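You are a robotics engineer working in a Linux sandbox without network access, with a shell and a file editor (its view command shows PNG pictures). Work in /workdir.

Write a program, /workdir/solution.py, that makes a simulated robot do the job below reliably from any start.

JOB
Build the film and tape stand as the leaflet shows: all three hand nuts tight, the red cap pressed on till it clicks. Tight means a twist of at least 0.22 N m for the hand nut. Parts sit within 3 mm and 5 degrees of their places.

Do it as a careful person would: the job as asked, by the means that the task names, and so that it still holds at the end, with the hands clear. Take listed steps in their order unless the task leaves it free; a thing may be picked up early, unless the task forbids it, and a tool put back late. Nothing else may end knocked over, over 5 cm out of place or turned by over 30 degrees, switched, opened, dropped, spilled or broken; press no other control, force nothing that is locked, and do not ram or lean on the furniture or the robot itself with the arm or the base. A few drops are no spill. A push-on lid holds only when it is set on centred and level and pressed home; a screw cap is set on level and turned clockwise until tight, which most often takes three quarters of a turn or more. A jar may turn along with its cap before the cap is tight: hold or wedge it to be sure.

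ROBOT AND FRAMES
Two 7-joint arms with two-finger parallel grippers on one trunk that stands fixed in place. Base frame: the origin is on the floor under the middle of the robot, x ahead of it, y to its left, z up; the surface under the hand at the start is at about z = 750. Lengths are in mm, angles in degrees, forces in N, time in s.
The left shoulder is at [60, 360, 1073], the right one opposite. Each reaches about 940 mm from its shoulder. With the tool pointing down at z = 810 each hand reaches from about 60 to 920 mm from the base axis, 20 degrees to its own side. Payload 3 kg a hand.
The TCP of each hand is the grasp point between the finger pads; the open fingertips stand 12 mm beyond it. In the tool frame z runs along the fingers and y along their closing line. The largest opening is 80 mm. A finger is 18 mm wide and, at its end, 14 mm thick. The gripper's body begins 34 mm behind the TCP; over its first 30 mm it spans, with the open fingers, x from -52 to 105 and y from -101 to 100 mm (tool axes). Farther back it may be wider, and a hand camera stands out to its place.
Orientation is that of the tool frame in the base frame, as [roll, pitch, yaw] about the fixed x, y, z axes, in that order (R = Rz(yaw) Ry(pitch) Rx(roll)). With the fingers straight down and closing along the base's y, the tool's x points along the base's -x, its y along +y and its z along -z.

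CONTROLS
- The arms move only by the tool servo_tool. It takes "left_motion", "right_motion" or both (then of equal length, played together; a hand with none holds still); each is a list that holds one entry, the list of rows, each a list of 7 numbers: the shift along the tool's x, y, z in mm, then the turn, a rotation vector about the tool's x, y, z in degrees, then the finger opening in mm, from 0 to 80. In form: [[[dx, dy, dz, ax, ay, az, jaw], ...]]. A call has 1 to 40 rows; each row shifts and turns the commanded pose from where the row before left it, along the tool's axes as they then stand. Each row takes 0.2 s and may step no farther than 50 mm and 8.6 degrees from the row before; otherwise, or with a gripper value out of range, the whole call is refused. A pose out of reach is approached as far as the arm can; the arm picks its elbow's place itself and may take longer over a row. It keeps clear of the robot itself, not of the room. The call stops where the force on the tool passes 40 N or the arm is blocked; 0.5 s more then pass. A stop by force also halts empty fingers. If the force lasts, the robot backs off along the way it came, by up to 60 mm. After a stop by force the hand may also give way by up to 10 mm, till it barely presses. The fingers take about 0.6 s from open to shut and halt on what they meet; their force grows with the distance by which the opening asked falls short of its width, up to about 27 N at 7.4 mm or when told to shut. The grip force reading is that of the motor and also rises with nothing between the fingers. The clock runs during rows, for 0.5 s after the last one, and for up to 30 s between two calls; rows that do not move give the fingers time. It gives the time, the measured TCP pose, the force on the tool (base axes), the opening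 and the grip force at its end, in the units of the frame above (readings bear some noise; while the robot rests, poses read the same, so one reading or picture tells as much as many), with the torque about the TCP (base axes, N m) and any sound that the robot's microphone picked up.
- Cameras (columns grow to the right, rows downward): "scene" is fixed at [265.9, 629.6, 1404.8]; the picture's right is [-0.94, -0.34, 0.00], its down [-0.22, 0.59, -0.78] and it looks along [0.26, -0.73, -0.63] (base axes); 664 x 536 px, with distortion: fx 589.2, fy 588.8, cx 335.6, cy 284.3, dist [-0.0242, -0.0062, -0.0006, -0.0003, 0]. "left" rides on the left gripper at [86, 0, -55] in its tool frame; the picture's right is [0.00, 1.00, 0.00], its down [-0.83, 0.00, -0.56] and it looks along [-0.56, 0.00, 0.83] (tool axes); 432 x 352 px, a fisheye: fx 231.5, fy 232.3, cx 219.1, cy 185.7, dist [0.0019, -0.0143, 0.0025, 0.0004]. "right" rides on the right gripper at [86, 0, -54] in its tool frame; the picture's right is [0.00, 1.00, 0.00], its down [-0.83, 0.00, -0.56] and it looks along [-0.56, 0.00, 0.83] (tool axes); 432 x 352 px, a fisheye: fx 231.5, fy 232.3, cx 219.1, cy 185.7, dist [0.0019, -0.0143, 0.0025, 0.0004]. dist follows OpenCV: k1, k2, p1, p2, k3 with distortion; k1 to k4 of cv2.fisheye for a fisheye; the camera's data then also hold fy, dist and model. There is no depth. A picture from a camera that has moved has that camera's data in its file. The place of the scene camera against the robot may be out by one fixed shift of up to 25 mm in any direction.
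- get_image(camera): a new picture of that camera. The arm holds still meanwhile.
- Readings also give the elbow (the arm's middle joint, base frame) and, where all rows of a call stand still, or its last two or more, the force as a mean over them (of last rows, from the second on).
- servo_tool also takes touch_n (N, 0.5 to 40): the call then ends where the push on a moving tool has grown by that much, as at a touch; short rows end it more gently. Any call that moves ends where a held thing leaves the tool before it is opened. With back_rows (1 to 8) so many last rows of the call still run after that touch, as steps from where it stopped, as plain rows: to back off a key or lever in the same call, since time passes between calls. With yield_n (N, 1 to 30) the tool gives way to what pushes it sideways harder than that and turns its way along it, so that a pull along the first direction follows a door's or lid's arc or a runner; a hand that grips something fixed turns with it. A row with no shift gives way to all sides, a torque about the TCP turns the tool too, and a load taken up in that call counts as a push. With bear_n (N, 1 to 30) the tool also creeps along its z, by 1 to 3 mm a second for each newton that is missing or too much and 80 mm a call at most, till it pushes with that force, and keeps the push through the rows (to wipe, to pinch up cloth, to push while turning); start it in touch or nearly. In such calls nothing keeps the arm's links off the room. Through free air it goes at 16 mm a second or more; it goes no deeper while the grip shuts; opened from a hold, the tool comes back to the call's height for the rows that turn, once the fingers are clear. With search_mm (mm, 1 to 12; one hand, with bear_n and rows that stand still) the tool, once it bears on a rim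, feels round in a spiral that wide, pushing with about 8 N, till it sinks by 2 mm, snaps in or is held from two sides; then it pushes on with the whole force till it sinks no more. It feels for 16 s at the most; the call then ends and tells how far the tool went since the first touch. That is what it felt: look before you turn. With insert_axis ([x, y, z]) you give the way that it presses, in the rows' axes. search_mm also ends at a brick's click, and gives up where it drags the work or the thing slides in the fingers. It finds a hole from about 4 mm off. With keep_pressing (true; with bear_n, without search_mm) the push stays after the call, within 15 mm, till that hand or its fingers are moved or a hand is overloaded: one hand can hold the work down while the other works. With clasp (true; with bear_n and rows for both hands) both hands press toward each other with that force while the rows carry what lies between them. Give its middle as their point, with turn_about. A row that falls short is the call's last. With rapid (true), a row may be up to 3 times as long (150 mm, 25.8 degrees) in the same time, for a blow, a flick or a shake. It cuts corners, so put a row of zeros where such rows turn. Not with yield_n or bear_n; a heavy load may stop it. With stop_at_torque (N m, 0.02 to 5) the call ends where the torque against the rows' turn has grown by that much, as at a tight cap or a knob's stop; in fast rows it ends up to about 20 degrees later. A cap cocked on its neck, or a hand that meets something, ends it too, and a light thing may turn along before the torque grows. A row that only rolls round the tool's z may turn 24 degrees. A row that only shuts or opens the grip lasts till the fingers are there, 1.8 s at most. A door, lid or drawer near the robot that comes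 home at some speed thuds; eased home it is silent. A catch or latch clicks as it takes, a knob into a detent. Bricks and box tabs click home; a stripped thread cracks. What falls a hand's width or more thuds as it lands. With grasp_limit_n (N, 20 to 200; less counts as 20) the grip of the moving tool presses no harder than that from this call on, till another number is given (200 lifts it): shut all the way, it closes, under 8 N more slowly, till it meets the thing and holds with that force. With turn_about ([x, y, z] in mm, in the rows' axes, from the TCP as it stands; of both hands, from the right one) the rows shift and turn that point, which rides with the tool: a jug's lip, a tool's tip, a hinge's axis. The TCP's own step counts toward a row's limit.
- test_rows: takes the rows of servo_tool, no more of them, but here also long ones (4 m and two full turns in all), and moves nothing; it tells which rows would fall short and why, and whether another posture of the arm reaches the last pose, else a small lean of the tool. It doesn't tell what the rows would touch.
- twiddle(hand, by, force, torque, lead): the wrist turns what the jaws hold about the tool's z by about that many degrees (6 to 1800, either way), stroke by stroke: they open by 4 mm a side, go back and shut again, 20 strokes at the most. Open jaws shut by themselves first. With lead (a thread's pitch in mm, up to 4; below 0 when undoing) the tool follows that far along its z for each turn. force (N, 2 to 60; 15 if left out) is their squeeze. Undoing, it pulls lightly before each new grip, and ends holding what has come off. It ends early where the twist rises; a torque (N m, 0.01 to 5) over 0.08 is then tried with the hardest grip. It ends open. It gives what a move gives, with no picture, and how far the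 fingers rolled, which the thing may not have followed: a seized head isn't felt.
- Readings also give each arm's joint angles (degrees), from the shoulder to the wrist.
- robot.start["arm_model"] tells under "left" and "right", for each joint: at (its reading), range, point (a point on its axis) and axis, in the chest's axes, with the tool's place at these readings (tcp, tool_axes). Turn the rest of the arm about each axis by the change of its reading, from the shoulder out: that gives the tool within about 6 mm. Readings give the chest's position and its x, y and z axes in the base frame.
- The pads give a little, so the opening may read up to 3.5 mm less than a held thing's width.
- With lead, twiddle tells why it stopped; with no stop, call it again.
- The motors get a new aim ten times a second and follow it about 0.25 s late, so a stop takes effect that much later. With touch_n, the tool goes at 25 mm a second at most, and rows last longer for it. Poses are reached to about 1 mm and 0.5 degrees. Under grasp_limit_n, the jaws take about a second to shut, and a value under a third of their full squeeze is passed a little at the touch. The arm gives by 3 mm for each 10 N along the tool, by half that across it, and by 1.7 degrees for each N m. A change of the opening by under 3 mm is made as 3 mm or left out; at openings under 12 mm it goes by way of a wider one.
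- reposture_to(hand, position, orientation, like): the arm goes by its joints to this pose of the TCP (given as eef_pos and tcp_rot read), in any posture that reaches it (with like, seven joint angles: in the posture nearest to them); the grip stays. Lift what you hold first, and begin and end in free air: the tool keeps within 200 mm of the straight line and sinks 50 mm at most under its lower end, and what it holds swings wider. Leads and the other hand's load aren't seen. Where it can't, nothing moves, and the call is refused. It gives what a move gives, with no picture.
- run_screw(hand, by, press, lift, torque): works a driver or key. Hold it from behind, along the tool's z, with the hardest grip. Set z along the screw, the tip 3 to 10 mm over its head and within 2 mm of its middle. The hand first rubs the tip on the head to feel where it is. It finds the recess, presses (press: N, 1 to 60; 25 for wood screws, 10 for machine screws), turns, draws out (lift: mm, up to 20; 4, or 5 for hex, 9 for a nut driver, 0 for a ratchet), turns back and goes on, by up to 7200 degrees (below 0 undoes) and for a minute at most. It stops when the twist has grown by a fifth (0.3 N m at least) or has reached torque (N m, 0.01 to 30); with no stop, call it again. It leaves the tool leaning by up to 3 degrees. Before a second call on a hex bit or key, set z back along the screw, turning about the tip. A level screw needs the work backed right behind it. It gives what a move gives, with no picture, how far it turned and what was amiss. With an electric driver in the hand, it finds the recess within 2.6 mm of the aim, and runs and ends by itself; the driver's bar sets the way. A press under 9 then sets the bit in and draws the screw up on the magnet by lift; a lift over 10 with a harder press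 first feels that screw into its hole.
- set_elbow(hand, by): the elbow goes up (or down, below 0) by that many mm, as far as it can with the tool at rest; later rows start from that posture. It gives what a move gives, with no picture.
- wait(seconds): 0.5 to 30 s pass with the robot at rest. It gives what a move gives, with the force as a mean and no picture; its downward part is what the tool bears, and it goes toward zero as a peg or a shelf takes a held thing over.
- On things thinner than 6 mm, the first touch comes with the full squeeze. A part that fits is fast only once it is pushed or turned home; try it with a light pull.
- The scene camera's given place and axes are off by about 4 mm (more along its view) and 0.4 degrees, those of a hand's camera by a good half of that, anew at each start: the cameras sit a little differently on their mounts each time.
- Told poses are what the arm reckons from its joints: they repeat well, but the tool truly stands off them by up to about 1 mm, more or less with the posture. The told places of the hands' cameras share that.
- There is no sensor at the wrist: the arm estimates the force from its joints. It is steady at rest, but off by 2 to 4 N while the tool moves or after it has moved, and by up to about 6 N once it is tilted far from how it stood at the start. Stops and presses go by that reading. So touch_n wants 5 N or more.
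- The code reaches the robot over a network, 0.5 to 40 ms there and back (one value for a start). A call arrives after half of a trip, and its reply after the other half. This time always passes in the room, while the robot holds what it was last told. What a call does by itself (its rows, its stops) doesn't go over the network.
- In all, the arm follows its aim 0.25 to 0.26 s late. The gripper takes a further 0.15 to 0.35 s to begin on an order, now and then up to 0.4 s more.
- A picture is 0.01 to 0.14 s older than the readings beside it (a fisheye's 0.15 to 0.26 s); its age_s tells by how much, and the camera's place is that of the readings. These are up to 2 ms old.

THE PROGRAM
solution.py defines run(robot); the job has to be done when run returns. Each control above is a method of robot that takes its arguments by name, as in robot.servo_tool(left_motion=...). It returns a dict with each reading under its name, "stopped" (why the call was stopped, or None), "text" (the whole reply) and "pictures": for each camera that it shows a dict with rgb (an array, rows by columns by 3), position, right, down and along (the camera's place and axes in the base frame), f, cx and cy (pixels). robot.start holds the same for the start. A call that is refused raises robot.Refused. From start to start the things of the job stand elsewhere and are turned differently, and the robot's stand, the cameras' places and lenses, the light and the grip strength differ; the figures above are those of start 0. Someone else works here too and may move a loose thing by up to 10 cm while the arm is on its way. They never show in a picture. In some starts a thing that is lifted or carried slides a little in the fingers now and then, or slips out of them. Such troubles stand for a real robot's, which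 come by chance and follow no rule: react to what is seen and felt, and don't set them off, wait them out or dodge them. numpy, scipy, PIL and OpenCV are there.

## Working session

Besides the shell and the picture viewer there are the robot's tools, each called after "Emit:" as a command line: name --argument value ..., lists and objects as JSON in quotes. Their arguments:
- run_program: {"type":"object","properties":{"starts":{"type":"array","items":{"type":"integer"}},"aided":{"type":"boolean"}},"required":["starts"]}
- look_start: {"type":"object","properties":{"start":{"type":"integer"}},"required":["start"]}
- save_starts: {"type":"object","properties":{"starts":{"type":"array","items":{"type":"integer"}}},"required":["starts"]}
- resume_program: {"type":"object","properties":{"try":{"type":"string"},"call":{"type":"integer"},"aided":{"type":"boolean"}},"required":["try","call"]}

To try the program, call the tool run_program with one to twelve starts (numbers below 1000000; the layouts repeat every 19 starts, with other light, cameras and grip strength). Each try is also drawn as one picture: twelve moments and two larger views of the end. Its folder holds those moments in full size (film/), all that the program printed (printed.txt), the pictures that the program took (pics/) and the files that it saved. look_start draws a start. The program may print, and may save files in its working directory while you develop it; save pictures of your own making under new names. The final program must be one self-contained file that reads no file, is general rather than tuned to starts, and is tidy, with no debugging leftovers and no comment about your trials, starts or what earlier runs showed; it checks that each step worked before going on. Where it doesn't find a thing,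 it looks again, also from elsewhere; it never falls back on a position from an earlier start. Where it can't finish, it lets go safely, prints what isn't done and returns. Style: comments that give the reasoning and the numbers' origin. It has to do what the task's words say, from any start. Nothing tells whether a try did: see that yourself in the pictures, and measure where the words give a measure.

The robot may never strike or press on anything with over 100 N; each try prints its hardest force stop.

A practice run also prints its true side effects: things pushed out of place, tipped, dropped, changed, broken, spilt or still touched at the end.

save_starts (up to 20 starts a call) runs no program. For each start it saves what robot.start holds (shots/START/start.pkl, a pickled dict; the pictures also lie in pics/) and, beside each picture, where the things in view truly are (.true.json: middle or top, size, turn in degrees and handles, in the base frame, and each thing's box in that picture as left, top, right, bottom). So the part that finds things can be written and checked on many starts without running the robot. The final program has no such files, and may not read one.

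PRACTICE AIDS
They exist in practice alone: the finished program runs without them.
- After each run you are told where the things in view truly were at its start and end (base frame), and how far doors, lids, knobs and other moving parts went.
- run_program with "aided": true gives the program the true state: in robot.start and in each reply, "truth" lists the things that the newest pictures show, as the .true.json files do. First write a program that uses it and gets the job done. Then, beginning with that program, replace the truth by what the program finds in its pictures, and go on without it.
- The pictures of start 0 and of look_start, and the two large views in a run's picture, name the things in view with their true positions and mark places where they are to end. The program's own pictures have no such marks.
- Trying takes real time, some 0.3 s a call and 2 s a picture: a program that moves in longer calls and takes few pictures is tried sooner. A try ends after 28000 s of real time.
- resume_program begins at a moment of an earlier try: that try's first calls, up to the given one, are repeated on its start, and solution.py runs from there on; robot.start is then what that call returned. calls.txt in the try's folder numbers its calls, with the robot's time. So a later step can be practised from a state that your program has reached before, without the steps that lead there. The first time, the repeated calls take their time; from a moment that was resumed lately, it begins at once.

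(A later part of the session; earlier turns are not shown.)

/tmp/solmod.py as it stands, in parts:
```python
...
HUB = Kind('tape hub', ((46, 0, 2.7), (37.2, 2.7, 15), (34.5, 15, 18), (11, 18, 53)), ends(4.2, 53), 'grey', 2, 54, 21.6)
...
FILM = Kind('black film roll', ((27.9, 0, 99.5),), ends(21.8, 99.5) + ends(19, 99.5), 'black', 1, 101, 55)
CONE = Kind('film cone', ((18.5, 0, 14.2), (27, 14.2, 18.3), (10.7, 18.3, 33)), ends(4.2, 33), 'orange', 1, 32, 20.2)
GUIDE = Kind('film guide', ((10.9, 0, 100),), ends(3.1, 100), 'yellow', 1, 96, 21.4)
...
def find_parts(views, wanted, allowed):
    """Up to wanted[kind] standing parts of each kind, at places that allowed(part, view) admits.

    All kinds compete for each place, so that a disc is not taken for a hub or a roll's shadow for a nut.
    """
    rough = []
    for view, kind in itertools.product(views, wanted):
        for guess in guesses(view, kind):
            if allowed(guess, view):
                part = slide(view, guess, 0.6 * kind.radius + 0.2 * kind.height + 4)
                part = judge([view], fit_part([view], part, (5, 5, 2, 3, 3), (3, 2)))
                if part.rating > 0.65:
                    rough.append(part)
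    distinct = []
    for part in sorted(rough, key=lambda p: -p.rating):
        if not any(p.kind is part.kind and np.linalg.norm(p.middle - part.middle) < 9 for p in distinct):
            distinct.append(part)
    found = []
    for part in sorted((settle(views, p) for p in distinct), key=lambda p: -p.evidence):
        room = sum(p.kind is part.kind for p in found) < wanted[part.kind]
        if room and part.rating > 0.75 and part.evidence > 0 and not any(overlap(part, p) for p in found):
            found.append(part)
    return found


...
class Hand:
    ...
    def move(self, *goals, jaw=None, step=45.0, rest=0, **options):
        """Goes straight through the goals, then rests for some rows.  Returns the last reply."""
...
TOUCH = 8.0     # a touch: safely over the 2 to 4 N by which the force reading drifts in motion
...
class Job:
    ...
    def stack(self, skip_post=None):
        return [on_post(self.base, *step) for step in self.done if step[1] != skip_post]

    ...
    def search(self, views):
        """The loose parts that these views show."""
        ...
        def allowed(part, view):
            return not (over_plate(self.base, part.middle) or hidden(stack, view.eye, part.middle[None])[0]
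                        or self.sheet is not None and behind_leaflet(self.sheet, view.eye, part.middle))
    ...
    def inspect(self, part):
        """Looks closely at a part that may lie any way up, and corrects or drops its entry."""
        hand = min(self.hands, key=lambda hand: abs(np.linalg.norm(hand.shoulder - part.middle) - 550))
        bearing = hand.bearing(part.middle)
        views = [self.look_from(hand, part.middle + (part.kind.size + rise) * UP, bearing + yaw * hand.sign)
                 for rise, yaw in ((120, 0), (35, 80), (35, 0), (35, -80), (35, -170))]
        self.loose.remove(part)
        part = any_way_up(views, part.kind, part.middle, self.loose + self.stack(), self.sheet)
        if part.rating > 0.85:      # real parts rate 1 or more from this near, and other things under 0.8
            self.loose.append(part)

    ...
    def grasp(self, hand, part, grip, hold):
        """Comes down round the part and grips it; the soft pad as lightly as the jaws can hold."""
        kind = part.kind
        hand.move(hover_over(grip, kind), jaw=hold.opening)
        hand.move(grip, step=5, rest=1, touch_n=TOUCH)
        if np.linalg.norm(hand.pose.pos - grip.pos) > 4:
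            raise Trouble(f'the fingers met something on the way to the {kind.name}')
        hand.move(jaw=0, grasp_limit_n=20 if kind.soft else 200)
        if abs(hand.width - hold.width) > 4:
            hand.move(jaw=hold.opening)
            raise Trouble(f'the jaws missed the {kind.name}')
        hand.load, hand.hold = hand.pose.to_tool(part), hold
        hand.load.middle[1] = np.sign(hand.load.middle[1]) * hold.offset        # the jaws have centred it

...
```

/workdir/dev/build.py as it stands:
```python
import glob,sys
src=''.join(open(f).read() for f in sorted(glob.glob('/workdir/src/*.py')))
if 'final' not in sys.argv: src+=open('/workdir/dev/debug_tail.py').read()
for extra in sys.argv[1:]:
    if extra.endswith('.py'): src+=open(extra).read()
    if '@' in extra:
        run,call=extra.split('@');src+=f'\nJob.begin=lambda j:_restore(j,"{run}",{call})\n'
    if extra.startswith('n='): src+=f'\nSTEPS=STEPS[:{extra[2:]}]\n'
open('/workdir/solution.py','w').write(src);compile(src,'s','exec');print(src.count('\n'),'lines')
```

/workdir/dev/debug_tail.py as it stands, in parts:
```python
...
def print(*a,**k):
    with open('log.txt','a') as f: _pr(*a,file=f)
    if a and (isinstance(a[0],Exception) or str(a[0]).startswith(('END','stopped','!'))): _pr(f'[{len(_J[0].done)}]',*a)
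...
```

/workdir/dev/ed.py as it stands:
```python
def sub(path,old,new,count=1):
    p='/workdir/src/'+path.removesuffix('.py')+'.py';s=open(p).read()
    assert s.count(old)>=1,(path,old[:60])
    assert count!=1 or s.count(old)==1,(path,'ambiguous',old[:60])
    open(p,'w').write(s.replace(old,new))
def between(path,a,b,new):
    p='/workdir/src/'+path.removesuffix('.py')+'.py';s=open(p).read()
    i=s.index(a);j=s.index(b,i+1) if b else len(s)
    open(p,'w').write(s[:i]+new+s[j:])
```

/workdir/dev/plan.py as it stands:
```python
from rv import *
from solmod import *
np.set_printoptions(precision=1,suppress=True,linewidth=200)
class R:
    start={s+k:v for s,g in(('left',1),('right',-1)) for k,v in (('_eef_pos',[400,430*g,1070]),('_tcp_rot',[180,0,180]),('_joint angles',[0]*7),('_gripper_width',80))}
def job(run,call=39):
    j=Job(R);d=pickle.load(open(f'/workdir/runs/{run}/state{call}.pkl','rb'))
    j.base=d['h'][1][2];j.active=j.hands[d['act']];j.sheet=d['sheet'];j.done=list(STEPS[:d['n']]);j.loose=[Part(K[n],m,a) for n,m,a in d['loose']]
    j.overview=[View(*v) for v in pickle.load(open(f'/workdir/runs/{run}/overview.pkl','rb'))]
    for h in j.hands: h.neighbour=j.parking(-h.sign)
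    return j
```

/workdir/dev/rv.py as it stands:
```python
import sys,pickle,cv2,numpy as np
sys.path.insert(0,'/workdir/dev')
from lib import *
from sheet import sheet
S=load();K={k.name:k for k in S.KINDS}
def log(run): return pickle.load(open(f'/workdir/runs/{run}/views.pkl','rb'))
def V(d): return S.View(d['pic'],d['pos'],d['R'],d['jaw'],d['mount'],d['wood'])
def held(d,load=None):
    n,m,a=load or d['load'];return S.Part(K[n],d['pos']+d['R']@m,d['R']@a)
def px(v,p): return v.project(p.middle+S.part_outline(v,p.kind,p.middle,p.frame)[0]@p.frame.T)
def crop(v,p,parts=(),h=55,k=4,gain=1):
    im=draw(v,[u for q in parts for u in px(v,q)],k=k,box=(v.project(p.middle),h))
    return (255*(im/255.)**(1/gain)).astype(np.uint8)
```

```bash
cd /workdir && cat > /tmp/e.py <<'EOF'
from ed import *
sub('e_parts',"if part.rating > 0.65:","if part.rating > 0.65 and allowed(part, view):")
sub('h_job',"""        if part.rating > 0.85:      # real parts rate 1 or more from this near, and other things under 0.8
""","""        mounted = any(p.kind is part.kind and np.linalg.norm(p.middle - part.middle) < 12 for p in self.stack())
        if part.rating > 0.85 and not mounted:      # real parts rate 1 or more from this near, other things under 0.8
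""")
sub('h_job',"""        hand.move(grip, step=5, rest=1, touch_n=TOUCH)
""","""        # The fingertips end only a millimetre or two over a flange or the table, so the last of the way is slow.
        hand.move(*map(grip.raised, (6, 4, 2.5, 1, 0)), step=5, rest=1, touch_n=TOUCH)
""")
sub('b_kit',"'orange', 1, 32, 20.2)","'orange', 1, 33, 20.2)")
EOF
dev/py /tmp/e.py; cat > /tmp/s4.py <<'EOF'
from plan import *
L=log('049_start120');j=job('049_start120',80);vs=[V(d) for d in L[33:49]]
print([(p.kind.name,p.middle,round(p.rating,2)) for p in j.search(vs) if p.kind is HUB])
EOF
dev/py /tmp/s4.py; W=150 dev/lg 049_start105 0 1 | cut -c1-130
```

```text
[('tape hub', array([478.4, 302.9, 781.4]), np.float64(1.12))]
BEGIN [523.3 -40.8 765.9  -0.2] [array([-0.3, -0.5, -1. ,  0.2, -0.2, -0.1]), array([ 0.9, -0.8, -1.1,  0.1, -0. ,  0. ])] [758.  
STEP 0 brake pad film t=61 c40 cpu=8 resume@39
  grip v19 right brake pad m=[ 760.1 -408.3  755.9] ax=[4.1 3.8] r=0.93 tcp=[ 760.7 -407.7  764.9] yaw=157 lean=[-3.8  4.1] w38 sp
    r t=78 c44 touch [ 760.9 -407.6  766.6] y157 F[ 0.3 -0.4 -0.6] w68.9 g0.1  T
    r t=80 c45 jaw [ 760.8 -407.6  766.6] y157 F[ 0.3 -0.5 -1.4] w41.1 g11.8  
  load v20 foot=[ 1.5 -0.3 14.3] ax=[8.5 0.2] r=0.62
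  rest [311.1 -39.  763.8] y157 lean[-3.5 -7.8] tilt 0
  load v21 foot=[ 1.4 -0.2 14.7] ax=[8.4 0.3] r=0.58
    JOINTS [28.2, 22.4, 16.8, 147.4, -60.8, 16.2, -54.4] []
    r t=96 c52 touch [311.4 -39.2 763.7] y157 F[ 0.4 -0.1 -0.4] w37.2 g17.7  T
    JOINTS [28.2, 22.4, 16.8, 147.4, -60.8, 16.2, -54.3] []
    r t=98 c53 jaw [311.4 -39.2 763.7] y157 F[ 1.3  0.2 -1. ] w69.4 g0.1  
SETDOWN brake pad m=[314.7 -40.4 753.3] ax=[0.1 0. ] r=0.00
  grip v22 right brake pad m=[316.  -41.4 753.9] ax=[-0.  0.] r=0.00 tcp=[316.  -41.4 762.9] yaw=159 lean=[-0. -0.] w38 spare=379
    r t=104 c58 touch [315.4 -41.6 762.8] y160 F[ 0.5 -0.9 -1.2] w69.4 g0.0  
    r t=107 c59 jaw [315.4 -41.6 762.9] y160 F[ 0.8 -1.  -1.1] w37.7 g17.3  
  load v23 foot=[ 0.2  0.1 12.9] ax=[-0.3 -0.3] r=0.72
  load v24 foot=[ 0.  -0.2 12.9] ax=[-0.3 -0.3] r=0.77
  base v24 [523.5 -40.6 765.9  -0.4] 
    r t=118 c66 touch [ 536.  -171.6  938.4] y162 F[ 0.  -0.2  0.7] w37.2 g17.4  T
    r t=121 c68 touch [ 538.4 -165.5  938.7] y162 F[ 1.3 -0.2 -0.4] w37.2 g17.7  T
    r t=125 c70 touch [ 538.5 -169.2  938.4] y161 F[ 1.   0.5 -0.7] w37.2 g17.7  T
    r t=131 c71 search [ 538.  -168.5  937.2] y161 F[1.5 0.  0. ] w36.9 g19.6  TWO
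  load v25 foot=[-1.6  0.1 13. ] ax=[9.  0.3] r=0.69
the brake pad does not go on its post
    r t=133 c74 jaw [ 537.6 -168.4  957.7] y161 F[-1.5 -1.3  0.3] w36.7 g21.0  
  rest [314.3 -38.8 763. ] y158 lean[-3.8 -8.3] tilt 0
  load v26 foot=[-1.8  0.2 13.2] ax=[9.  0.4] r=0.62
    JOINTS [17.2, 22.6, 27.2, 147.2, -65.3, 20.1, -52.3] []
    JOINTS [18.3, 24.3, 25.8, 146.2, -67.7, 19.9, -50.2] []
    r t=142 c78 touch [314.2 -39.1 763.6] y158 F[ 1.1 -0.2 -1.4] w36.7 g20.7  T
    JOINTS [18.3, 24.3, 25.8, 146.2, -67.7, 19.9, -50.2] []
    r t=144 c79 jaw [314.2 -39.1 763.6] y158 F[ 0.8 -0.3 -2. ] w68.6 g0.0  
SETDOWN brake pad m=[314.4 -39.5 754.3] ax=[ 0.  -0.3] r=0.00
  reposture None
  base v27 [523.8 -40.9 766.   -0.3] 
  base v28 [523.3 -40.8 766.   -0.2] 
  base v29 [523.9 -40.1 766.   -0.3] 
RISE None
SURVEY 16 of 16 [] 
    [('red tape roll', 646, 205, 780), ('cover disc', 514, -447, 765), ('tape hub', 477, 210, 781), ('cover disc', 513, -285, 765)
  grip v46 left brake pad m=[315.7 -38.8 754. ] ax=[ 0. -0.] r=1.26 tcp=[315.7 -38.8 763. ] yaw=-114 lean=[ 0. -0.] w38 spare=317
    l t=246 c125 touch [315.  -38.2 762.7] y-113 F[-0.1 -1.  -1.7] w68.9 g0.2  
    l t=248 c126 jaw [314.7 -38.3 763.2] y-114 F[ 0.  -0.8 -1.7] w40.6 g11.6  
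  load v47 foot=[-0.4  0.2 12.7] ax=[-0.4 -0.2] r=0.65
  load v48 foot=[-0.6 -0.  13.3] ax=[-0.5 -0.2] r=0.72
  base v48 [522.2 -39.4 765.8  -0. ] 
    l t=260 c133 touch [ 540.3 -168.1  938.8] y-115 F[0.7 1.3 0.6] w37.2 g17.6  T
    l t=263 c135 touch [ 534.9 -165.2  938.6] y-115 F[ 0.  -0.2 -0.1] w37.2 g17.2  T
    l t=267 c137 touch [ 537.6 -167.1  938. ] y-115 F[-0.1 -0.1 -0.9] w37.2 g18.1  T
  load v49 foot=[-0.8  0.1 13.2] ax=[-0.6 -0.2] r=0.69
    l t=268 c139 jaw [ 537.6 -167.1  938. ] y-115 F[-0.2  0.  -1.1] w54.1 g0.1  
  base v50 [521.8 -40.  765.8   0.2] 
RISE -0.0
```

```bash
cd /workdir && python3 dev/build.py
```

```text
2082 lines
```

Emit:
run_program --starts '[65,66,70,72,76,77,84,113,120,28]' --aided true

```text
start 65: the program ran to its end; ended at 1366 s after 419 calls; force stops 0; side effects: none; picture: runs/050_start65/film.png
truly, at the start (base frame, mm): tape hub middle [623.0, 200.0, 782.0], turned -90.0 degrees; clear tape roll middle [732.0, 349.0, 780.0], turned -166.0 degrees; cover disc middle [613.0, -285.0, 765.0], turned -90.0 degrees; tape hub middle [526.0, 325.0, 781.0], turned -58.0 degrees; red tape roll middle [768.0, 196.0, 780.0], turned -90.0 degrees; cover disc middle [613.0, -409.0, 765.0], turned -90.0 degrees; brake pad middle [940.0, -326.0, 754.0], turned 131.0 degrees; film seat middle [733.0, -345.0, 766.0], turned -90.0 degrees; black film roll middle [752.0, -465.0, 806.0], turned 77.0 degrees; film cone middle [723.0, -258.0, 772.0], turned -90.0 degrees; brass spacer middle [764.0, -164.0, 763.0], turned -7.0 degrees; film guide middle [813.0, -340.0, 806.0], turned -90.0 degrees; pin cap middle [714.0, 16.0, 764.0], turned -25.0 degrees; hand nut middle [757.0, 110.0, 764.0], turned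 159.0 degrees; hand nut middle [766.0, -14.0, 764.0], turned -80.0 degrees; hand nut middle [820.0, -51.0, 764.0], turned -90.0 degrees
truly, at the end (base frame, mm): clear tape roll middle [623.0, 76.0, 793.0], turned -172.0 degrees; cover disc middle [624.0, -37.0, 828.0], turned -174.0 degrees; red tape roll middle [623.0, -37.0, 793.0], turned -70.0 degrees; cover disc middle [624.0, 75.0, 828.0], turned -80.0 degrees; brake pad middle [637.0, -168.0, 770.0], turned 89.0 degrees; film seat middle [637.0, -168.0, 784.0], turned -93.0 degrees; black film roll middle [637.0, -168.0, 829.0], turned 92.0 degrees; film cone middle [637.0, -169.0, 881.0], turned -79.0 degrees; brass spacer middle [637.0, -168.0, 905.0], turned -1.0 degrees; film guide middle [584.0, -118.0, 816.0], turned -69.0 degrees; pin cap middle [583.0, -118.0, 875.0], turned -29.0 degrees; hand nut middle [623.0, -37.0, 846.0], turned 143.0 degrees; hand nut middle [623.0, 75.0, 846.0], turned -93.0 degrees; hand nut middle [637.0, -168.0, 920.0], turned -122.0 degrees; teal t-shirt middle [421.0, -636.0, 787.0], its own corners (two of the hem, then the upper outer ends) [[420.0, -716.0, 752.0], [409.0, -642.0, 751.0], [514.0, -587.0, 751.0], [338.0, -690.0, 751.0]], the middle of its top edge [434.0, -553.0, 755.0], 19% lying open; washcloth middle [630.0, -598.0, 772.0], its own corners [[619.0, -646.0, 753.0], [691.0, -558.0, 753.0], [596.0, -577.0, 789.0], [537.0, -668.0, 753.0]], 28% lying open
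[16] END t 1365.5 calls 419 pics 109 cpu 75 elbow [269.  63.]

start 66: the program ran to its end; ended at 1268 s after 594 calls; force stops 0; side effects: none; picture: runs/050_start66/film.png
truly, at the start (base frame, mm): tape hub middle [523.0, 150.0, 782.0], turned -90.0 degrees; clear tape roll middle [723.0, 293.0, 780.0], turned 40.0 degrees; cover disc middle [513.0, -335.0, 765.0], turned -90.0 degrees; tape hub middle [489.0, 328.0, 782.0], turned 45.0 degrees; red tape roll middle [668.0, 146.0, 780.0], turned -90.0 degrees; cover disc middle [513.0, -459.0, 765.0], turned -90.0 degrees; brake pad middle [710.0, -315.0, 760.0], turned -90.0 degrees; film seat middle [813.0, -439.0, 760.0], turned -156.0 degrees; black film roll middle [652.0, -500.0, 806.0], turned 13.0 degrees; film cone middle [703.0, -93.0, 772.0], turned 159.0 degrees; brass spacer middle [703.0, -196.0, 763.0], turned -94.0 degrees; film guide middle [713.0, -390.0, 806.0], turned -90.0 degrees; pin cap middle [643.0, -85.0, 764.0], turned -103.0 degrees; hand nut middle [637.0, 34.0, 764.0], turned 61.0 degrees; hand nut middle [694.0, 7.0, 764.0], turned 71.0 degrees; hand nut middle [623.0, -230.0, 764.0], turned 19.0 degrees
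truly, at the end (base frame, mm): tape hub middle [524.0, 25.0, 792.0], turned -90.0 degrees; clear tape roll middle [524.0, 25.0, 793.0], turned 43.0 degrees; cover disc middle [524.0, -87.0, 828.0], turned -174.0 degrees; tape hub middle [523.0, -87.0, 792.0], turned 71.0 degrees; red tape roll middle [524.0, -87.0, 793.0], turned -60.0 degrees; cover disc middle [523.0, 26.0, 828.0], turned -70.0 degrees; brake pad middle [537.0, -218.0, 770.0], turned -60.0 degrees; film seat middle [537.0, -219.0, 784.0], turned -155.0 degrees; black film roll middle [537.0, -219.0, 829.0], turned 10.0 degrees; film cone middle [537.0, -218.0, 881.0], turned 161.0 degrees; brass spacer middle [699.0, -179.0, 765.0], turned -167.0 degrees; film guide middle [483.0, -168.0, 816.0], turned -30.0 degrees; pin cap middle [483.0, -168.0, 875.0], turned -72.0 degrees; hand nut middle [637.0, 34.0, 764.0], turned 61.0 degrees; hand nut middle [694.0, 7.0, 764.0], turned 71.0 degrees; hand nut middle [623.0, -230.0, 764.0], turned 19.0 degrees
[12] ! STOP c 259 stopped in row 6 (right hand): the held thing left the tool; the commanded pose is now the measured one
[12] the brass spacer has slipped out of the fingers
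[12] no hand gets at the brass spacer
[12] no hand gets at the brass spacer
[12] no hand gets at the brass spacer
[12] no hand gets at the brass spacer
[12] no hand gets at the brass spacer
[12] no hand gets at the brass spacer
[12] stopped, as the brass spacer is not home on its post; not done:
[12] END t 1268.3 calls 594 pics 219 cpu 169 elbow [300. 375.]

start 70: the program ran to its end; ended at 1149 s after 334 calls; force stops 0; side effects: none; picture: runs/050_start70/film.png
truly, at the start (base frame, mm): tape hub middle [536.0, 172.0, 782.0], turned -40.0 degrees; clear tape roll middle [718.0, 278.0, 780.0], turned -90.0 degrees; cover disc middle [563.0, -335.0, 765.0], turned -90.0 degrees; tape hub middle [544.0, 311.0, 782.0], turned -87.0 degrees; red tape roll middle [718.0, 146.0, 780.0], turned -90.0 degrees; cover disc middle [563.0, -459.0, 765.0], turned -90.0 degrees; brake pad middle [738.0, -314.0, 760.0], turned -157.0 degrees; film seat middle [817.0, -412.0, 764.0], turned 100.0 degrees; black film roll middle [729.0, -495.0, 806.0], turned -54.0 degrees; film cone middle [697.0, -133.0, 772.0], turned 45.0 degrees; brass spacer middle [712.0, -209.0, 763.0], turned 142.0 degrees; film guide middle [763.0, -390.0, 806.0], turned -90.0 degrees; pin cap middle [700.0, -249.0, 764.0], turned -117.0 degrees; hand nut middle [751.0, -9.0, 764.0], turned -129.0 degrees; hand nut middle [726.0, 55.0, 764.0], turned 135.0 degrees; hand nut middle [698.0, -18.0, 764.0], turned -90.0 degrees
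truly, at the end (base frame, mm): clear tape roll middle [573.0, 26.0, 793.0], turned -94.0 degrees; cover disc middle [572.0, -87.0, 828.0], turned -96.0 degrees; red tape roll middle [572.0, -85.0, 793.0], turned -157.0 degrees; cover disc middle [573.0, 25.0, 828.0], turned -94.0 degrees; brake pad middle [587.0, -218.0, 770.0], turned -145.0 degrees; film seat middle [587.0, -218.0, 784.0], turned 99.0 degrees; black film roll middle [587.0, -218.0, 829.0], turned -60.0 degrees; film cone middle [587.0, -217.0, 881.0], turned 41.0 degrees; brass spacer middle [587.0, -218.0, 905.0], turned 132.0 degrees; film guide middle [533.0, -168.0, 816.0], turned -32.0 degrees; pin cap middle [533.0, -168.0, 875.0], turned -166.0 degrees; hand nut middle [587.0, -218.0, 920.0], turned -152.0 degrees; hand nut middle [572.0, 25.0, 846.0], turned 118.0 degrees; hand nut middle [573.0, -87.0, 846.0], turned -91.0 degrees; teal t-shirt middle [371.0, -686.0, 787.0], its own corners (two of the hem, then the upper outer ends) [[370.0, -766.0, 752.0], [359.0, -692.0, 751.0], [464.0, -637.0, 751.0], [288.0, -740.0, 751.0]], the middle of its top edge [384.0, -602.0, 755.0], 19% lying open; washcloth middle [580.0, -648.0, 772.0], its own corners [[569.0, -696.0, 753.0], [641.0, -608.0, 753.0], [546.0, -627.0, 789.0], [487.0, -718.0, 753.0]], 28% lying open
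[16] END t 1148.6 calls 334 pics 91 cpu 56 elbow [338. 158.]

start 72: the program ran to its end; ended at 1119 s after 335 calls; force stops 0; side effects: none; picture: runs/050_start72/film.png
truly, at the start (base frame, mm): tape hub middle [573.0, 150.0, 782.0], turned -90.0 degrees; clear tape roll middle [781.0, 296.0, 780.0], turned 146.0 degrees; cover disc middle [563.0, -335.0, 765.0], turned -90.0 degrees; tape hub middle [500.0, 347.0, 782.0], turned 48.0 degrees; red tape roll middle [718.0, 146.0, 780.0], turned -90.0 degrees; cover disc middle [546.0, -485.0, 765.0], turned -42.0 degrees; brake pad middle [858.0, -346.0, 754.0], turned -180.0 degrees; film seat middle [683.0, -395.0, 766.0], turned -90.0 degrees; black film roll middle [735.0, -500.0, 806.0], turned 48.0 degrees; film cone middle [680.0, -114.0, 772.0], turned -82.0 degrees; brass spacer middle [763.0, -159.0, 763.0], turned 100.0 degrees; film guide middle [763.0, -390.0, 806.0], turned -90.0 degrees; pin cap middle [742.0, -224.0, 764.0], turned -26.0 degrees; hand nut middle [683.0, 55.0, 764.0], turned -90.0 degrees; hand nut middle [741.0, 54.0, 764.0], turned 120.0 degrees; hand nut middle [757.0, -39.0, 764.0], turned 94.0 degrees
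truly, at the end (base frame, mm): tape hub middle [572.0, 24.0, 792.0], turned -85.0 degrees; clear tape roll middle [573.0, 24.0, 793.0], turned 149.0 degrees; cover disc middle [573.0, -88.0, 828.0], turned -96.0 degrees; tape hub middle [573.0, -88.0, 792.0], turned 84.0 degrees; red tape roll middle [573.0, -88.0, 793.0], turned -60.0 degrees; cover disc middle [573.0, 24.0, 828.0], turned -64.0 degrees; brake pad middle [587.0, -218.0, 770.0], turned -103.0 degrees; film seat middle [587.0, -218.0, 784.0], turned -92.0 degrees; black film roll middle [588.0, -218.0, 829.0], turned 47.0 degrees; film cone middle [587.0, -218.0, 881.0], turned -105.0 degrees; brass spacer middle [587.0, -219.0, 905.0], turned 108.0 degrees; film guide middle [533.0, -168.0, 816.0], turned -95.0 degrees; pin cap middle [533.0, -168.0, 875.0], turned -67.0 degrees; hand nut middle [587.0, -218.0, 920.0], turned -102.0 degrees; hand nut middle [573.0, -87.0, 846.0], turned 81.0 degrees; hand nut middle [572.0, 25.0, 846.0], turned 81.0 degrees
[16] END t 1119.0 calls 335 pics 91 cpu 57 elbow [351. 113.]

start 76: the program ran to its end; ended at 1642 s after 554 calls; force stops 0; side effects: none; picture: runs/050_start76/film.png
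truly, at the start (base frame, mm): tape hub middle [494.0, 114.0, 782.0], turned 17.0 degrees; clear tape roll middle [643.0, 255.0, 780.0], turned -136.0 degrees; cover disc middle [513.0, -385.0, 765.0], turned -90.0 degrees; tape hub middle [468.0, 262.0, 782.0], turned 77.0 degrees; red tape roll middle [668.0, 96.0, 780.0], turned -90.0 degrees; cover disc middle [513.0, -509.0, 765.0], turned -90.0 degrees; brake pad middle [825.0, -410.0, 754.0], turned 130.0 degrees; film seat middle [809.0, -505.0, 760.0], turned 152.0 degrees; black film roll middle [665.0, -583.0, 804.0], turned -39.0 degrees; film cone middle [623.0, -358.0, 772.0], turned -90.0 degrees; brass spacer middle [696.0, -146.0, 763.0], turned 25.0 degrees; film guide middle [713.0, -440.0, 806.0], turned -90.0 degrees; pin cap middle [644.0, -158.0, 764.0], turned -131.0 degrees; hand nut middle [633.0, 5.0, 764.0], turned -90.0 degrees; hand nut middle [661.0, -236.0, 764.0], turned 102.0 degrees; hand nut middle [706.0, -50.0, 764.0], turned 162.0 degrees
truly, at the end (base frame, mm): clear tape roll middle [524.0, -24.0, 793.0], turned -134.0 degrees; cover disc middle [523.0, -137.0, 828.0], turned -172.0 degrees; red tape roll middle [523.0, -136.0, 793.0], turned -60.0 degrees; cover disc middle [523.0, -25.0, 828.0], turned -90.0 degrees; brake pad middle [537.0, -268.0, 770.0], turned -135.0 degrees; film seat middle [536.0, -268.0, 784.0], turned 158.0 degrees; black film roll middle [537.0, -268.0, 829.0], turned -36.0 degrees; film cone middle [537.0, -267.0, 881.0], turned -89.0 degrees; brass spacer middle [537.0, -268.0, 905.0], turned 29.0 degrees; film guide middle [483.0, -218.0, 816.0], turned -138.0 degrees; pin cap middle [483.0, -218.0, 875.0], turned -131.0 degrees;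 hand nut middle [537.0, -268.0, 920.0], turned -109.0 degrees; hand nut middle [523.0, -25.0, 846.0], turned 91.0 degrees; hand nut middle [523.0, -137.0, 846.0], turned 179.0 degrees; teal t-shirt middle [321.0, -736.0, 787.0], its own corners (two of the hem, then the upper outer ends) [[320.0, -816.0, 752.0], [309.0, -742.0, 751.0], [414.0, -687.0, 751.0], [238.0, -790.0, 751.0]], the middle of its top edge [334.0, -652.0, 755.0], 19% lying open; washcloth middle [530.0, -698.0, 772.0], its own corners [[519.0, -746.0, 753.0], [591.0, -658.0, 753.0], [496.0, -677.0, 789.0], [437.0, -768.0, 753.0]], 28% lying open
[0] ! STOP c 49 stopped in row 4 (right hand): the held thing left the tool; the commanded pose is now the measured one
[0] the right hand was stopped in row 4 (right hand): the held thing left the tool; the commanded pose is now the measured one
[6] ! STOP c 246 stopped in row 5 (right hand): the held thing left the tool; the commanded pose is now the measured one
[6] the black film roll did not come up
[6] ! STOP c 310 stopped in row 6 (right hand): the held thing left the tool; the commanded pose is now the measured one
[6] the black film roll did not come up
[16] END t 1642.0 calls 554 pics 182 cpu 120 elbow [292. 308.]

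start 77: the program ran to its end; ended at 1388 s after 436 calls; force stops 0; side effects: none; picture: runs/050_start77/film.png
truly, at the start (base frame, mm): tape hub middle [493.0, 206.0, 782.0], turned -170.0 degrees; clear tape roll middle [730.0, 335.0, 780.0], turned -88.0 degrees; cover disc middle [468.0, -286.0, 763.0], turned -68.0 degrees; tape hub middle [491.0, 345.0, 782.0], turned -58.0 degrees; red tape roll middle [718.0, 196.0, 780.0], turned -90.0 degrees; cover disc middle [563.0, -409.0, 765.0], turned -90.0 degrees; brake pad middle [760.0, -265.0, 760.0], turned -90.0 degrees; film seat middle [880.0, -357.0, 760.0], turned 73.0 degrees; black film roll middle [665.0, -454.0, 806.0], turned -159.0 degrees; film cone middle [703.0, -175.0, 772.0], turned 89.0 degrees; brass spacer middle [675.0, 57.0, 763.0], turned 80.0 degrees; film guide middle [763.0, -340.0, 806.0], turned -90.0 degrees; pin cap middle [755.0, -140.0, 764.0], turned 13.0 degrees; hand nut middle [733.0, 76.0, 764.0], turned 76.0 degrees; hand nut middle [692.0, -45.0, 764.0], turned 80.0 degrees; hand nut middle [687.0, -102.0, 764.0], turned 133.0 degrees
truly, at the end (base frame, mm): tape hub middle [572.0, 75.0, 792.0], turned -170.0 degrees; clear tape roll middle [572.0, 75.0, 793.0], turned -84.0 degrees; cover disc middle [573.0, -37.0, 828.0], turned -110.0 degrees; tape hub middle [572.0, -36.0, 792.0], turned -19.0 degrees; red tape roll middle [572.0, -36.0, 793.0], turned -59.0 degrees; cover disc middle [572.0, 75.0, 828.0], turned -101.0 degrees; brake pad middle [587.0, -168.0, 770.0], turned -60.0 degrees; film seat middle [586.0, -168.0, 784.0], turned 177.0 degrees; black film roll middle [586.0, -168.0, 829.0], turned -162.0 degrees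; film cone middle [586.0, -168.0, 881.0], turned 93.0 degrees; brass spacer middle [586.0, -168.0, 905.0], turned 61.0 degrees; film guide middle [532.0, -118.0, 816.0], turned -36.0 degrees; pin cap middle [533.0, -118.0, 875.0], turned -10.0 degrees; hand nut middle [573.0, -37.0, 846.0], turned 24.0 degrees; hand nut middle [572.0, 75.0, 846.0], turned 55.0 degrees; hand nut middle [587.0, -168.0, 920.0], turned 117.0 degrees
[14] ! STOP c 338 stopped in row 4 (left hand): the held thing left the tool; the commanded pose is now the measured one
[14] the left hand was stopped in row 4 (left hand): the held thing left the tool; the commanded pose is now the measured one
[16] END t 1387.7 calls 436 pics 127 cpu 90 elbow [310. 170.]

start 84: the program ran to its end; ended at 1394 s after 456 calls; force stops 0; side effects: none; picture: runs/050_start84/film.png
truly, at the start (base frame, mm): tape hub middle [623.0, 200.0, 782.0], turned -90.0 degrees; clear tape roll middle [732.0, 349.0, 780.0], turned -166.0 degrees; cover disc middle [613.0, -285.0, 765.0], turned -90.0 degrees; tape hub middle [526.0, 325.0, 781.0], turned -58.0 degrees; red tape roll middle [768.0, 196.0, 780.0], turned -90.0 degrees; cover disc middle [613.0, -409.0, 765.0], turned -90.0 degrees; brake pad middle [940.0, -326.0, 754.0], turned 131.0 degrees; film seat middle [733.0, -345.0, 766.0], turned -90.0 degrees; black film roll middle [752.0, -465.0, 806.0], turned 77.0 degrees; film cone middle [723.0, -258.0, 772.0], turned -90.0 degrees; brass spacer middle [764.0, -164.0, 763.0], turned -7.0 degrees; film guide middle [813.0, -340.0, 806.0], turned -90.0 degrees; pin cap middle [714.0, 16.0, 764.0], turned -25.0 degrees; hand nut middle [757.0, 110.0, 764.0], turned 159.0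 degrees; hand nut middle [766.0, -14.0, 764.0], turned -80.0 degrees; hand nut middle [820.0, -51.0, 764.0], turned -90.0 degrees
truly, at the end (base frame, mm): clear tape roll middle [621.0, 74.0, 793.0], turned -173.0 degrees; cover disc middle [623.0, -37.0, 828.0], turned -87.0 degrees; red tape roll middle [622.0, -38.0, 793.0], turned -69.0 degrees; cover disc middle [622.0, 74.0, 828.0], turned -111.0 degrees; brake pad middle [637.0, -167.0, 770.0], turned 15.0 degrees; film seat middle [637.0, -168.0, 784.0], turned -93.0 degrees; black film roll middle [636.0, -168.0, 829.0], turned 91.0 degrees; film cone middle [637.0, -168.0, 881.0], turned -88.0 degrees; brass spacer middle [637.0, -168.0, 905.0], turned 2.0 degrees; film guide middle [582.0, -118.0, 816.0], turned -89.0 degrees; pin cap middle [583.0, -118.0, 875.0], turned -18.0 degrees; hand nut middle [622.0, -37.0, 846.0], turned 141.0 degrees; hand nut middle [622.0, 75.0, 846.0], turned -90.0 degrees; hand nut middle [637.0, -168.0, 920.0], turned -111.0 degrees; teal t-shirt middle [421.0, -636.0, 787.0], its own corners (two of the hem, then the upper outer ends) [[420.0, -716.0, 752.0], [409.0, -642.0, 751.0], [514.0, -587.0, 751.0], [338.0, -690.0, 751.0]], the middle of its top edge [434.0, -553.0, 755.0], 19% lying open; washcloth middle [630.0, -598.0, 772.0], its own corners [[619.0, -646.0, 753.0], [691.0, -558.0, 753.0], [596.0, -577.0, 789.0], [537.0, -668.0, 753.0]], 28% lying open
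[12] ! STOP c 313 stopped in row 4 (right hand): the held thing left the tool; the commanded pose is now the measured one
[12] the brass spacer has slipped out of the fingers
[16] END t 1394.0 calls 456 pics 131 cpu 78 elbow [268.  63.]

start 113: the program ran to its end; ended at 1272 s after 416 calls; force stops 0; side effects: none; picture: runs/050_start113/film.png
truly, at the start (base frame, mm): tape hub middle [523.0, 200.0, 782.0], turned -90.0 degrees; clear tape roll middle [757.0, 349.0, 779.0], turned 103.0 degrees; cover disc middle [513.0, -285.0, 765.0], turned -90.0 degrees; tape hub middle [508.0, 384.0, 782.0], turned 104.0 degrees; red tape roll middle [668.0, 196.0, 780.0], turned -90.0 degrees; cover disc middle [513.0, -409.0, 765.0], turned -90.0 degrees; brake pad middle [824.0, -346.0, 754.0], turned 65.0 degrees; film seat middle [627.0, -271.0, 766.0], turned 61.0 degrees; black film roll middle [763.0, -434.0, 804.0], turned 145.0 degrees; film cone middle [708.0, -112.0, 772.0], turned -74.0 degrees; brass spacer middle [616.0, -44.0, 763.0], turned 150.0 degrees; film guide middle [713.0, -340.0, 806.0], turned -90.0 degrees; pin cap middle [722.0, -27.0, 764.0], turned 18.0 degrees; hand nut middle [675.0, -26.0, 764.0], turned -14.0 degrees; hand nut middle [662.0, 93.0, 764.0], turned -97.0 degrees; hand nut middle [637.0, -183.0, 764.0], turned -143.0 degrees
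truly, at the end (base frame, mm): tape hub middle [523.0, 75.0, 792.0], turned -89.0 degrees; clear tape roll middle [523.0, 75.0, 793.0], turned 104.0 degrees; cover disc middle [522.0, -37.0, 828.0], turned -179.0 degrees; red tape roll middle [523.0, -37.0, 793.0], turned -61.0 degrees; cover disc middle [522.0, 75.0, 828.0], turned -75.0 degrees; brake pad middle [537.0, -168.0, 770.0], turned 45.0 degrees; film seat middle [536.0, -168.0, 784.0], turned 64.0 degrees; black film roll middle [536.0, -167.0, 829.0], turned 152.0 degrees; film cone middle [536.0, -167.0, 881.0], turned -72.0 degrees; brass spacer middle [536.0, -167.0, 905.0], turned 171.0 degrees; film guide middle [482.0, -118.0, 816.0], turned -79.0 degrees; pin cap middle [483.0, -118.0, 875.0], turned 11.0 degrees; hand nut middle [522.0, 75.0, 846.0], turned -30.0 degrees; hand nut middle [522.0, -37.0, 846.0], turned -144.0 degrees; hand nut middle [537.0, -168.0, 920.0], turned -155.0 degrees; teal t-shirt middle [321.0, -636.0, 787.0], its own corners (two of the hem, then the upper outer ends) [[320.0, -716.0, 752.0], [309.0, -642.0, 751.0], [414.0, -587.0, 751.0], [238.0, -690.0, 751.0]], the middle of its top edge [334.0, -552.0, 755.0], 19% lying open
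[9] ! STOP c 219 stopped in row 4 (right hand): the held thing left the tool; the commanded pose is now the measured one
[9] the film guide has slipped out of the fingers
[16] END t 1271.8 calls 416 pics 119 cpu 76 elbow [331. 237.]

start 120: the program ran to its end; ended at 1450 s after 466 calls; force stops 1, the hardest at 40 N; side effects: none; picture: runs/050_start120/film.png
truly, at the start (base frame, mm): tape hub middle [476.0, 307.0, 782.0], turned -26.0 degrees; clear tape roll middle [652.0, 454.0, 780.0], turned -76.0 degrees; cover disc middle [502.0, -181.0, 765.0], turned -177.0 degrees; tape hub middle [502.0, 464.0, 782.0], turned -60.0 degrees; red tape roll middle [656.0, 302.0, 780.0], turned 15.0 degrees; cover disc middle [513.0, -309.0, 765.0], turned -90.0 degrees; brake pad middle [811.0, -283.0, 754.0], turned -175.0 degrees; film seat middle [614.0, -249.0, 766.0], turned -175.0 degrees; black film roll middle [626.0, -354.0, 806.0], turned -114.0 degrees; film cone middle [623.0, -158.0, 772.0], turned -90.0 degrees; brass spacer middle [629.0, 1.0, 763.0], turned 56.0 degrees; film guide middle [713.0, -240.0, 806.0], turned -90.0 degrees; pin cap middle [621.0, 168.0, 764.0], turned -19.0 degrees; hand nut middle [690.0, 136.0, 764.0], turned 33.0 degrees; hand nut middle [672.0, 66.0, 764.0], turned 172.0 degrees; hand nut middle [717.0, -22.0, 764.0], turned 159.0 degrees
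truly, at the end (base frame, mm): clear tape roll middle [521.0, 176.0, 793.0], turned -73.0 degrees; cover disc middle [522.0, 63.0, 828.0], turned 97.0 degrees; red tape roll middle [522.0, 63.0, 793.0], turned -76.0 degrees; cover disc middle [521.0, 175.0, 828.0], turned -111.0 degrees; brake pad middle [537.0, -68.0, 770.0], turned -171.0 degrees; film seat middle [536.0, -68.0, 784.0], turned -169.0 degrees; black film roll middle [536.0, -69.0, 829.0], turned -115.0 degrees; film cone middle [536.0, -68.0, 881.0], turned -85.0 degrees; brass spacer middle [536.0, -67.0, 905.0], turned 64.0 degrees; film guide middle [482.0, -18.0, 816.0], turned -34.0 degrees; pin cap middle [482.0, -18.0, 875.0], turned -20.0 degrees; hand nut middle [522.0, 175.0, 846.0], turned 14.0 degrees; hand nut middle [522.0, 63.0, 846.0], turned 158.0 degrees; hand nut middle [537.0, -68.0, 920.0], turned 141.0 degrees; washcloth middle [530.0, -498.0, 772.0], its own corners [[519.0, -546.0, 753.0], [591.0, -458.0, 753.0], [496.0, -477.0, 789.0], [437.0, -568.0, 753.0]], 28% lying open; teal t-shirt middle [321.0, -536.0, 787.0], its own corners (two of the hem, then the upper outer ends) [[320.0, -616.0, 752.0], [310.0, -542.0, 751.0], [414.0, -487.0, 751.0], [238.0, -590.0, 751.0]], the middle of its top edge [334.0, -452.0, 755.0], 19% lying open
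[0] the brake pad does not go on its post
[0] ! STOP c 114 stopped in row 1 (left hand): the force on the tool passed its limit at 40 N (the readings are from after the 
[0] the jaws missed the brake pad
[16] END t 1450.5 calls 466 pics 138 cpu 98 elbow [190. 466.]

start 28: the program ran to its end; ended at 1615 s after 544 calls; force stops 0; side effects: none; picture: runs/050_start28/film.png
truly, at the start (base frame, mm): tape hub middle [523.0, 150.0, 782.0], turned -90.0 degrees; clear tape roll middle [723.0, 293.0, 780.0], turned 40.0 degrees; cover disc middle [513.0, -335.0, 765.0], turned -90.0 degrees; tape hub middle [489.0, 328.0, 782.0], turned 45.0 degrees; red tape roll middle [668.0, 146.0, 780.0], turned -90.0 degrees; cover disc middle [513.0, -459.0, 765.0], turned -90.0 degrees; brake pad middle [710.0, -315.0, 760.0], turned -90.0 degrees; film seat middle [813.0, -439.0, 760.0], turned -156.0 degrees; black film roll middle [652.0, -500.0, 806.0], turned 13.0 degrees; film cone middle [703.0, -93.0, 772.0], turned 159.0 degrees; brass spacer middle [703.0, -196.0, 763.0], turned -94.0 degrees; film guide middle [713.0, -390.0, 806.0], turned -90.0 degrees; pin cap middle [643.0, -85.0, 764.0], turned -103.0 degrees; hand nut middle [637.0, 34.0, 764.0], turned 61.0 degrees; hand nut middle [694.0, 7.0, 764.0], turned 71.0 degrees; hand nut middle [623.0, -230.0, 764.0], turned 19.0 degrees
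truly, at the end (base frame, mm): clear tape roll middle [523.0, 25.0, 793.0], turned 45.0 degrees; cover disc middle [523.0, -86.0, 828.0], turned 40.0 degrees; red tape roll middle [522.0, -86.0, 793.0], turned -114.0 degrees; cover disc middle [523.0, 25.0, 828.0], turned -70.0 degrees; brake pad middle [537.0, -217.0, 770.0], turned -100.0 degrees; film seat middle [537.0, -217.0, 784.0], turned -141.0 degrees; black film roll middle [537.0, -217.0, 829.0], turned 10.0 degrees; film cone middle [537.0, -217.0, 881.0], turned 165.0 degrees; brass spacer middle [538.0, -218.0, 905.0], turned -96.0 degrees; film guide middle [483.0, -168.0, 816.0], turned -72.0 degrees; pin cap middle [483.0, -168.0, 875.0], turned -71.0 degrees; hand nut middle [523.0, 26.0, 846.0], turned 52.0 degrees; hand nut middle [523.0, -86.0, 846.0], turned 73.0 degrees; hand nut middle [537.0, -217.0, 920.0], turned 2.0 degrees; teal t-shirt middle [321.0, -686.0, 787.0], its own corners (two of the hem, then the upper outer ends) [[320.0, -766.0, 752.0], [309.0, -692.0, 751.0], [414.0, -637.0, 751.0], [238.0, -740.0, 751.0]], the middle of its top edge [334.0, -602.0, 755.0], 19% lying open; washcloth middle [530.0, -648.0, 772.0], its own corners [[519.0, -696.0, 753.0], [591.0, -608.0, 753.0], [496.0, -627.0, 789.0], [437.0, -718.0, 753.0]], 28% lying open
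[3] ! STOP c 109 stopped in row 6 (right hand): the held thing left the tool; the commanded pose is now the measured one
[3] the film seat did not come up
[8] ! STOP c 270 stopped in row 6 (right hand): the held thing left the tool; the commanded pose is now the measured one
[8] the cover disc has slipped out of the fingers
[15] the hand nut is no longer where it was
[16] END t 1615.1 calls 544 pics 174 cpu 114 elbow [327. 163.]
```

```bash
cd /workdir; W=190 dev/lg 050_start66 12 13 | head -24; echo; W=170 dev/lg 050_start120 0 1 | grep -v JOINTS | cut -c1-150 | head -64
```

```text
STEP 12 brass spacer film t=525 c253 cpu=40 resume@252
  grip v74 right brass spacer m=[ 703.1 -195.9  760.9] ax=[-0.  0.] r=1.21 tcp=[ 703.1 -195.9  767.4] yaw=16 lean=[ 0. -0.] w20 spare=132
    r t=537 c257 touch [ 703.9 -196.2  768.4] y16 F[-0.8  0.5  1.2] w41.6 g0.0  
    r t=538 c258 jaw [ 703.9 -196.3  768.4] y16 F[-0.7  0.5  1.9] w18.1 g44.1  
! STOP c 259 stopped in row 6 (right hand): the held thi LEFT
    r t=540 c259 move [ 703.4 -196.3  818.1] y16 F[-0.3  0.  -2.8] w0.0 g33.9  LEFT
the brass spacer has slipped out of the fingers
    r t=541 c260 jaw [ 703.3 -196.2  817.9] y16 F[-0.2  0.1 -2.9] w0.0 g34.3  
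    r t=542 c261 jaw [ 703.3 -196.2  817.9] y16 F[-0.2  0.  -2.9] w36.0 g0.0  
  base v75 [521.7 -90.4 766.1  -0. ] 
  base v76 [522.1 -90.3 766.   -0.1] 
  base v77 [522.  -89.9 766.1  -0.1] 
RISE None
  reposture None
  anyway v[94, 95, 96, 97, 98] [ 702.5 -180.1  762.9] -> brass spacer m=[ 698.5 -179.2  764.3] ax=[-12.3  56. ] r=1.09 t89 e183
SURVEY 4 of 4 [] 
    [('hand nut', 638, 35, 765), ('hand nut', 695, 8, 763), ('hand nut', 622, -231, 764), ('brass spacer', 699, -179, 764)]
no hand gets at the brass spacer
    r t=661 c316 jaw [ 703.  -180.5  851.4] y186 F[ 0.  -0.2 -3.4] w79.9 g0.0  
    r t=662 c317 jaw [ 703.  -180.5  851.4] y186 F[-0.1 -0.2 -3.3] w79.9 g0.0  
  base v99 [522.5 -91.  766.2  -0.1] 
  base v100 [522.1 -90.  766.   -0.1] 
  base v101 [522.4 -90.1 766.   -0.1] 
RISE None

BEGIN [523.8  61.  766.2   0.1] [array([ 0. ,  0.2, -0.2,  0.3, -0.2, -0. ]), array([ 2.1, -0. , -0.1,  0.2, -0.3, -0. ])] [756.9  59.8  -0.1  26.7] 1
STEP 0 brake pad film t=63 c40 cpu=10 resume@39
  grip v19 right brake pad m=[ 812.1 -282.3  754.6] ax=[-0. -0.] r=1.22 tcp=[ 812.1 -282.3  763.6] yaw=8 lean=[ 0. -0.] w38 spare=40
    r t=79 c44 touch [ 811.3 -283.9  763.9] y8 F[ 0.2 -0.5  0. ] w68.9 g0.0  
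    r t=81 c45 jaw [ 811.4 -283.7  764.3] y8 F[-0.6 -0.4  1.8] w39.5 g12.4  
  load v20 foot=[-1.   0.8 14.4] ax=[-0.1  0. ] r=0.69
  load v21 foot=[-1.1  0.9 14.6] ax=[-0.3  0. ] r=0.72
  base v21 [522.9  60.6 766.    0.2] 
    r t=95 c52 touch [536.8 -65.3 939.8] y12 F[ 0.7 -0.3  0.4] w37.1 g18.8  T
    r t=98 c54 touch [538.3 -71.9 939.5] y12 F[ 0.3 -0.5  0.1] w37.1 g18.4  T
    r t=102 c56 touch [537.6 -68.3 939.2] y12 F[0.8 0.6 0.2] w37.1 g18.4  T
    r t=106 c57 search [537.5 -68.8 939.5] y12 F[-0.2 -0.4  2.1] w36.8 g19.9  TWO
    r t=110 c59 touch [537.4 -68.8 939.2] y12 F[ 0.4 -1.3  0.1] w36.8 g19.7  T
    r t=115 c60 search [535.2 -69.6 938.8] y12 F[ 0.4 -0.5 -0.1] w36.8 g20.2  TWO
  load v22 foot=[-2.2  1.6 13.5] ax=[13.   0.3] r=0.66
the brake pad does not go on its post
    r t=117 c63 jaw [535.2 -69.6 960.8] y12 F[ 0.9  0.7 -0.2] w36.8 g19.9  
  rest [315.5  58.5 763.7] y18 lean[-3.7 12.6] tilt 0
  load v23 foot=[-2.2  0.9 13.1] ax=[13.   0.3] r=0.62
    r t=126 c67 touch [316.2  58.9 764.4] y18 F[-0.3  0.2  0. ] w36.8 g19.6  T
    r t=128 c68 jaw [316.2  58.9 764.4] y18 F[-0.4  0.1 -0.1] w68.9 g0.0  
SETDOWN brake pad m=[315.2  59.5 755.1] ax=[-0.2  0.2] r=0.00
  base v24 [523.4  61.1 766.1   0.3] 
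  base v25 [523.4  60.8 766.    0.2] 
  base v26 [523.4  61.5 766.    0. ] 
RISE None
SURVEY 16 of 16 [] 
    [('red tape roll', 657, 302, 779), ('tape hub', 477, 307, 781), ('cover disc', 513, -308, 765), ('tape hub', 502, 464, 782), ('cover disc', 502, -
  grip v43 left brake pad m=[315.   57.2 754. ] ax=[-0. -0.] r=1.20 tcp=[315.   57.2 763. ] yaw=-106 lean=[ 0. -0.] w38 spare=391
    l t=216 c113 touch [315.   58.  762.4] y-106 F[ 0.3 -0.5 -0.1] w68.9 g0.0  
! STOP c 114 stopped in row 1 (left hand): the force on the tool passed its limit at 40 N (the readings are from after the 
    l t=217 c114 jaw [315.   58.1 762.4] y-106 F[ 0.   0.6 -2. ] w59.1 g0.0  after the stop); the commanded pose is now the measured one 
    l t=218 c115 jaw [315.   58.1 762.4] y-106 F[ 0.2  0.7 -2.1] w68.9 g0.0  
the jaws missed the brake pad
    l t=220 c116 jaw [315.   58.1 762.4] y-106 F[-0.1  0.9 -2. ] w68.9 g0.0  
    l t=221 c117 jaw [315.   58.1 762.4] y-106 F[ 0.2  0.7 -1.9] w68.9 g0.1  
  base v44 [523.7  59.5 765.6  -0.2] 
  base v45 [524.1  59.6 766.   -0.3] 
  base v46 [523.9  59.4 765.7  -0.3] 
RISE None
SURVEY 16 of 16 [] 
    [('red tape roll', 656, 302, 780), ('tape hub', 477, 307, 782), ('cover disc', 513, -308, 765), ('cover disc', 502, -181, 766), ('tape hub', 502, 
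  grip v63 right brake pad m=[314.6  59.6 753.7] ax=[-0.  0.] r=1.22 tcp=[314.6  59.6 762.7] yaw=114 lean=[ 0. -0.] w38 spare=300
    r t=313 c162 touch [314.2  58.6 762.9] y114 F[-1.4 -0.4 -0.4] w70.0 g0.0  
    r t=315 c163 jaw [314.6  57.9 763.4] y114 F[-1.3 -0.4 -0.6] w37.8 g16.0  
  load v64 foot=[-1.8 -0.9 13.5] ax=[-0.3 -0.1] r=0.73
  load v65 foot=[-2.  -0.9 13.2] ax=[-0.5 -0.1] r=0.71
  base v65 [523.5  61.2 765.9  -0.3] 
    r t=327 c170 touch [535.2 -71.6 938.9] y118 F[-0.1  0.1  0.1] w36.8 g17.7  T
    r t=331 c172 touch [540.5 -67.7 939. ] y118 F[-0.8 -0.2  0.5] w36.8 g18.4  T
    r t=334 c174 touch [538.1 -69.1 938.4] y118 F[-0.6 -0.2  0.2] w36.8 g17.8  T
    r t=339 c175 search [537.8 -69.4 938.5] y118 F[0.1 0.  0.2] w36.4 g19.5  TWO
    r t=342 c177 touch [538.  -68.9 938.3] y118 F[-0.1  0.7  0.7] w36.4 g19.9  T
  load v66 foot=[-2.1 -0.9 13.5] ax=[-0.7 -0.2] r=0.70
    r t=344 c179 jaw [538.  -68.9 938.3] y118 F[-0.4  0.2  0.5] w54.2 g0.2  
  base v67 [523.2  61.3 765.9  -0.3] 
RISE -1.2
```

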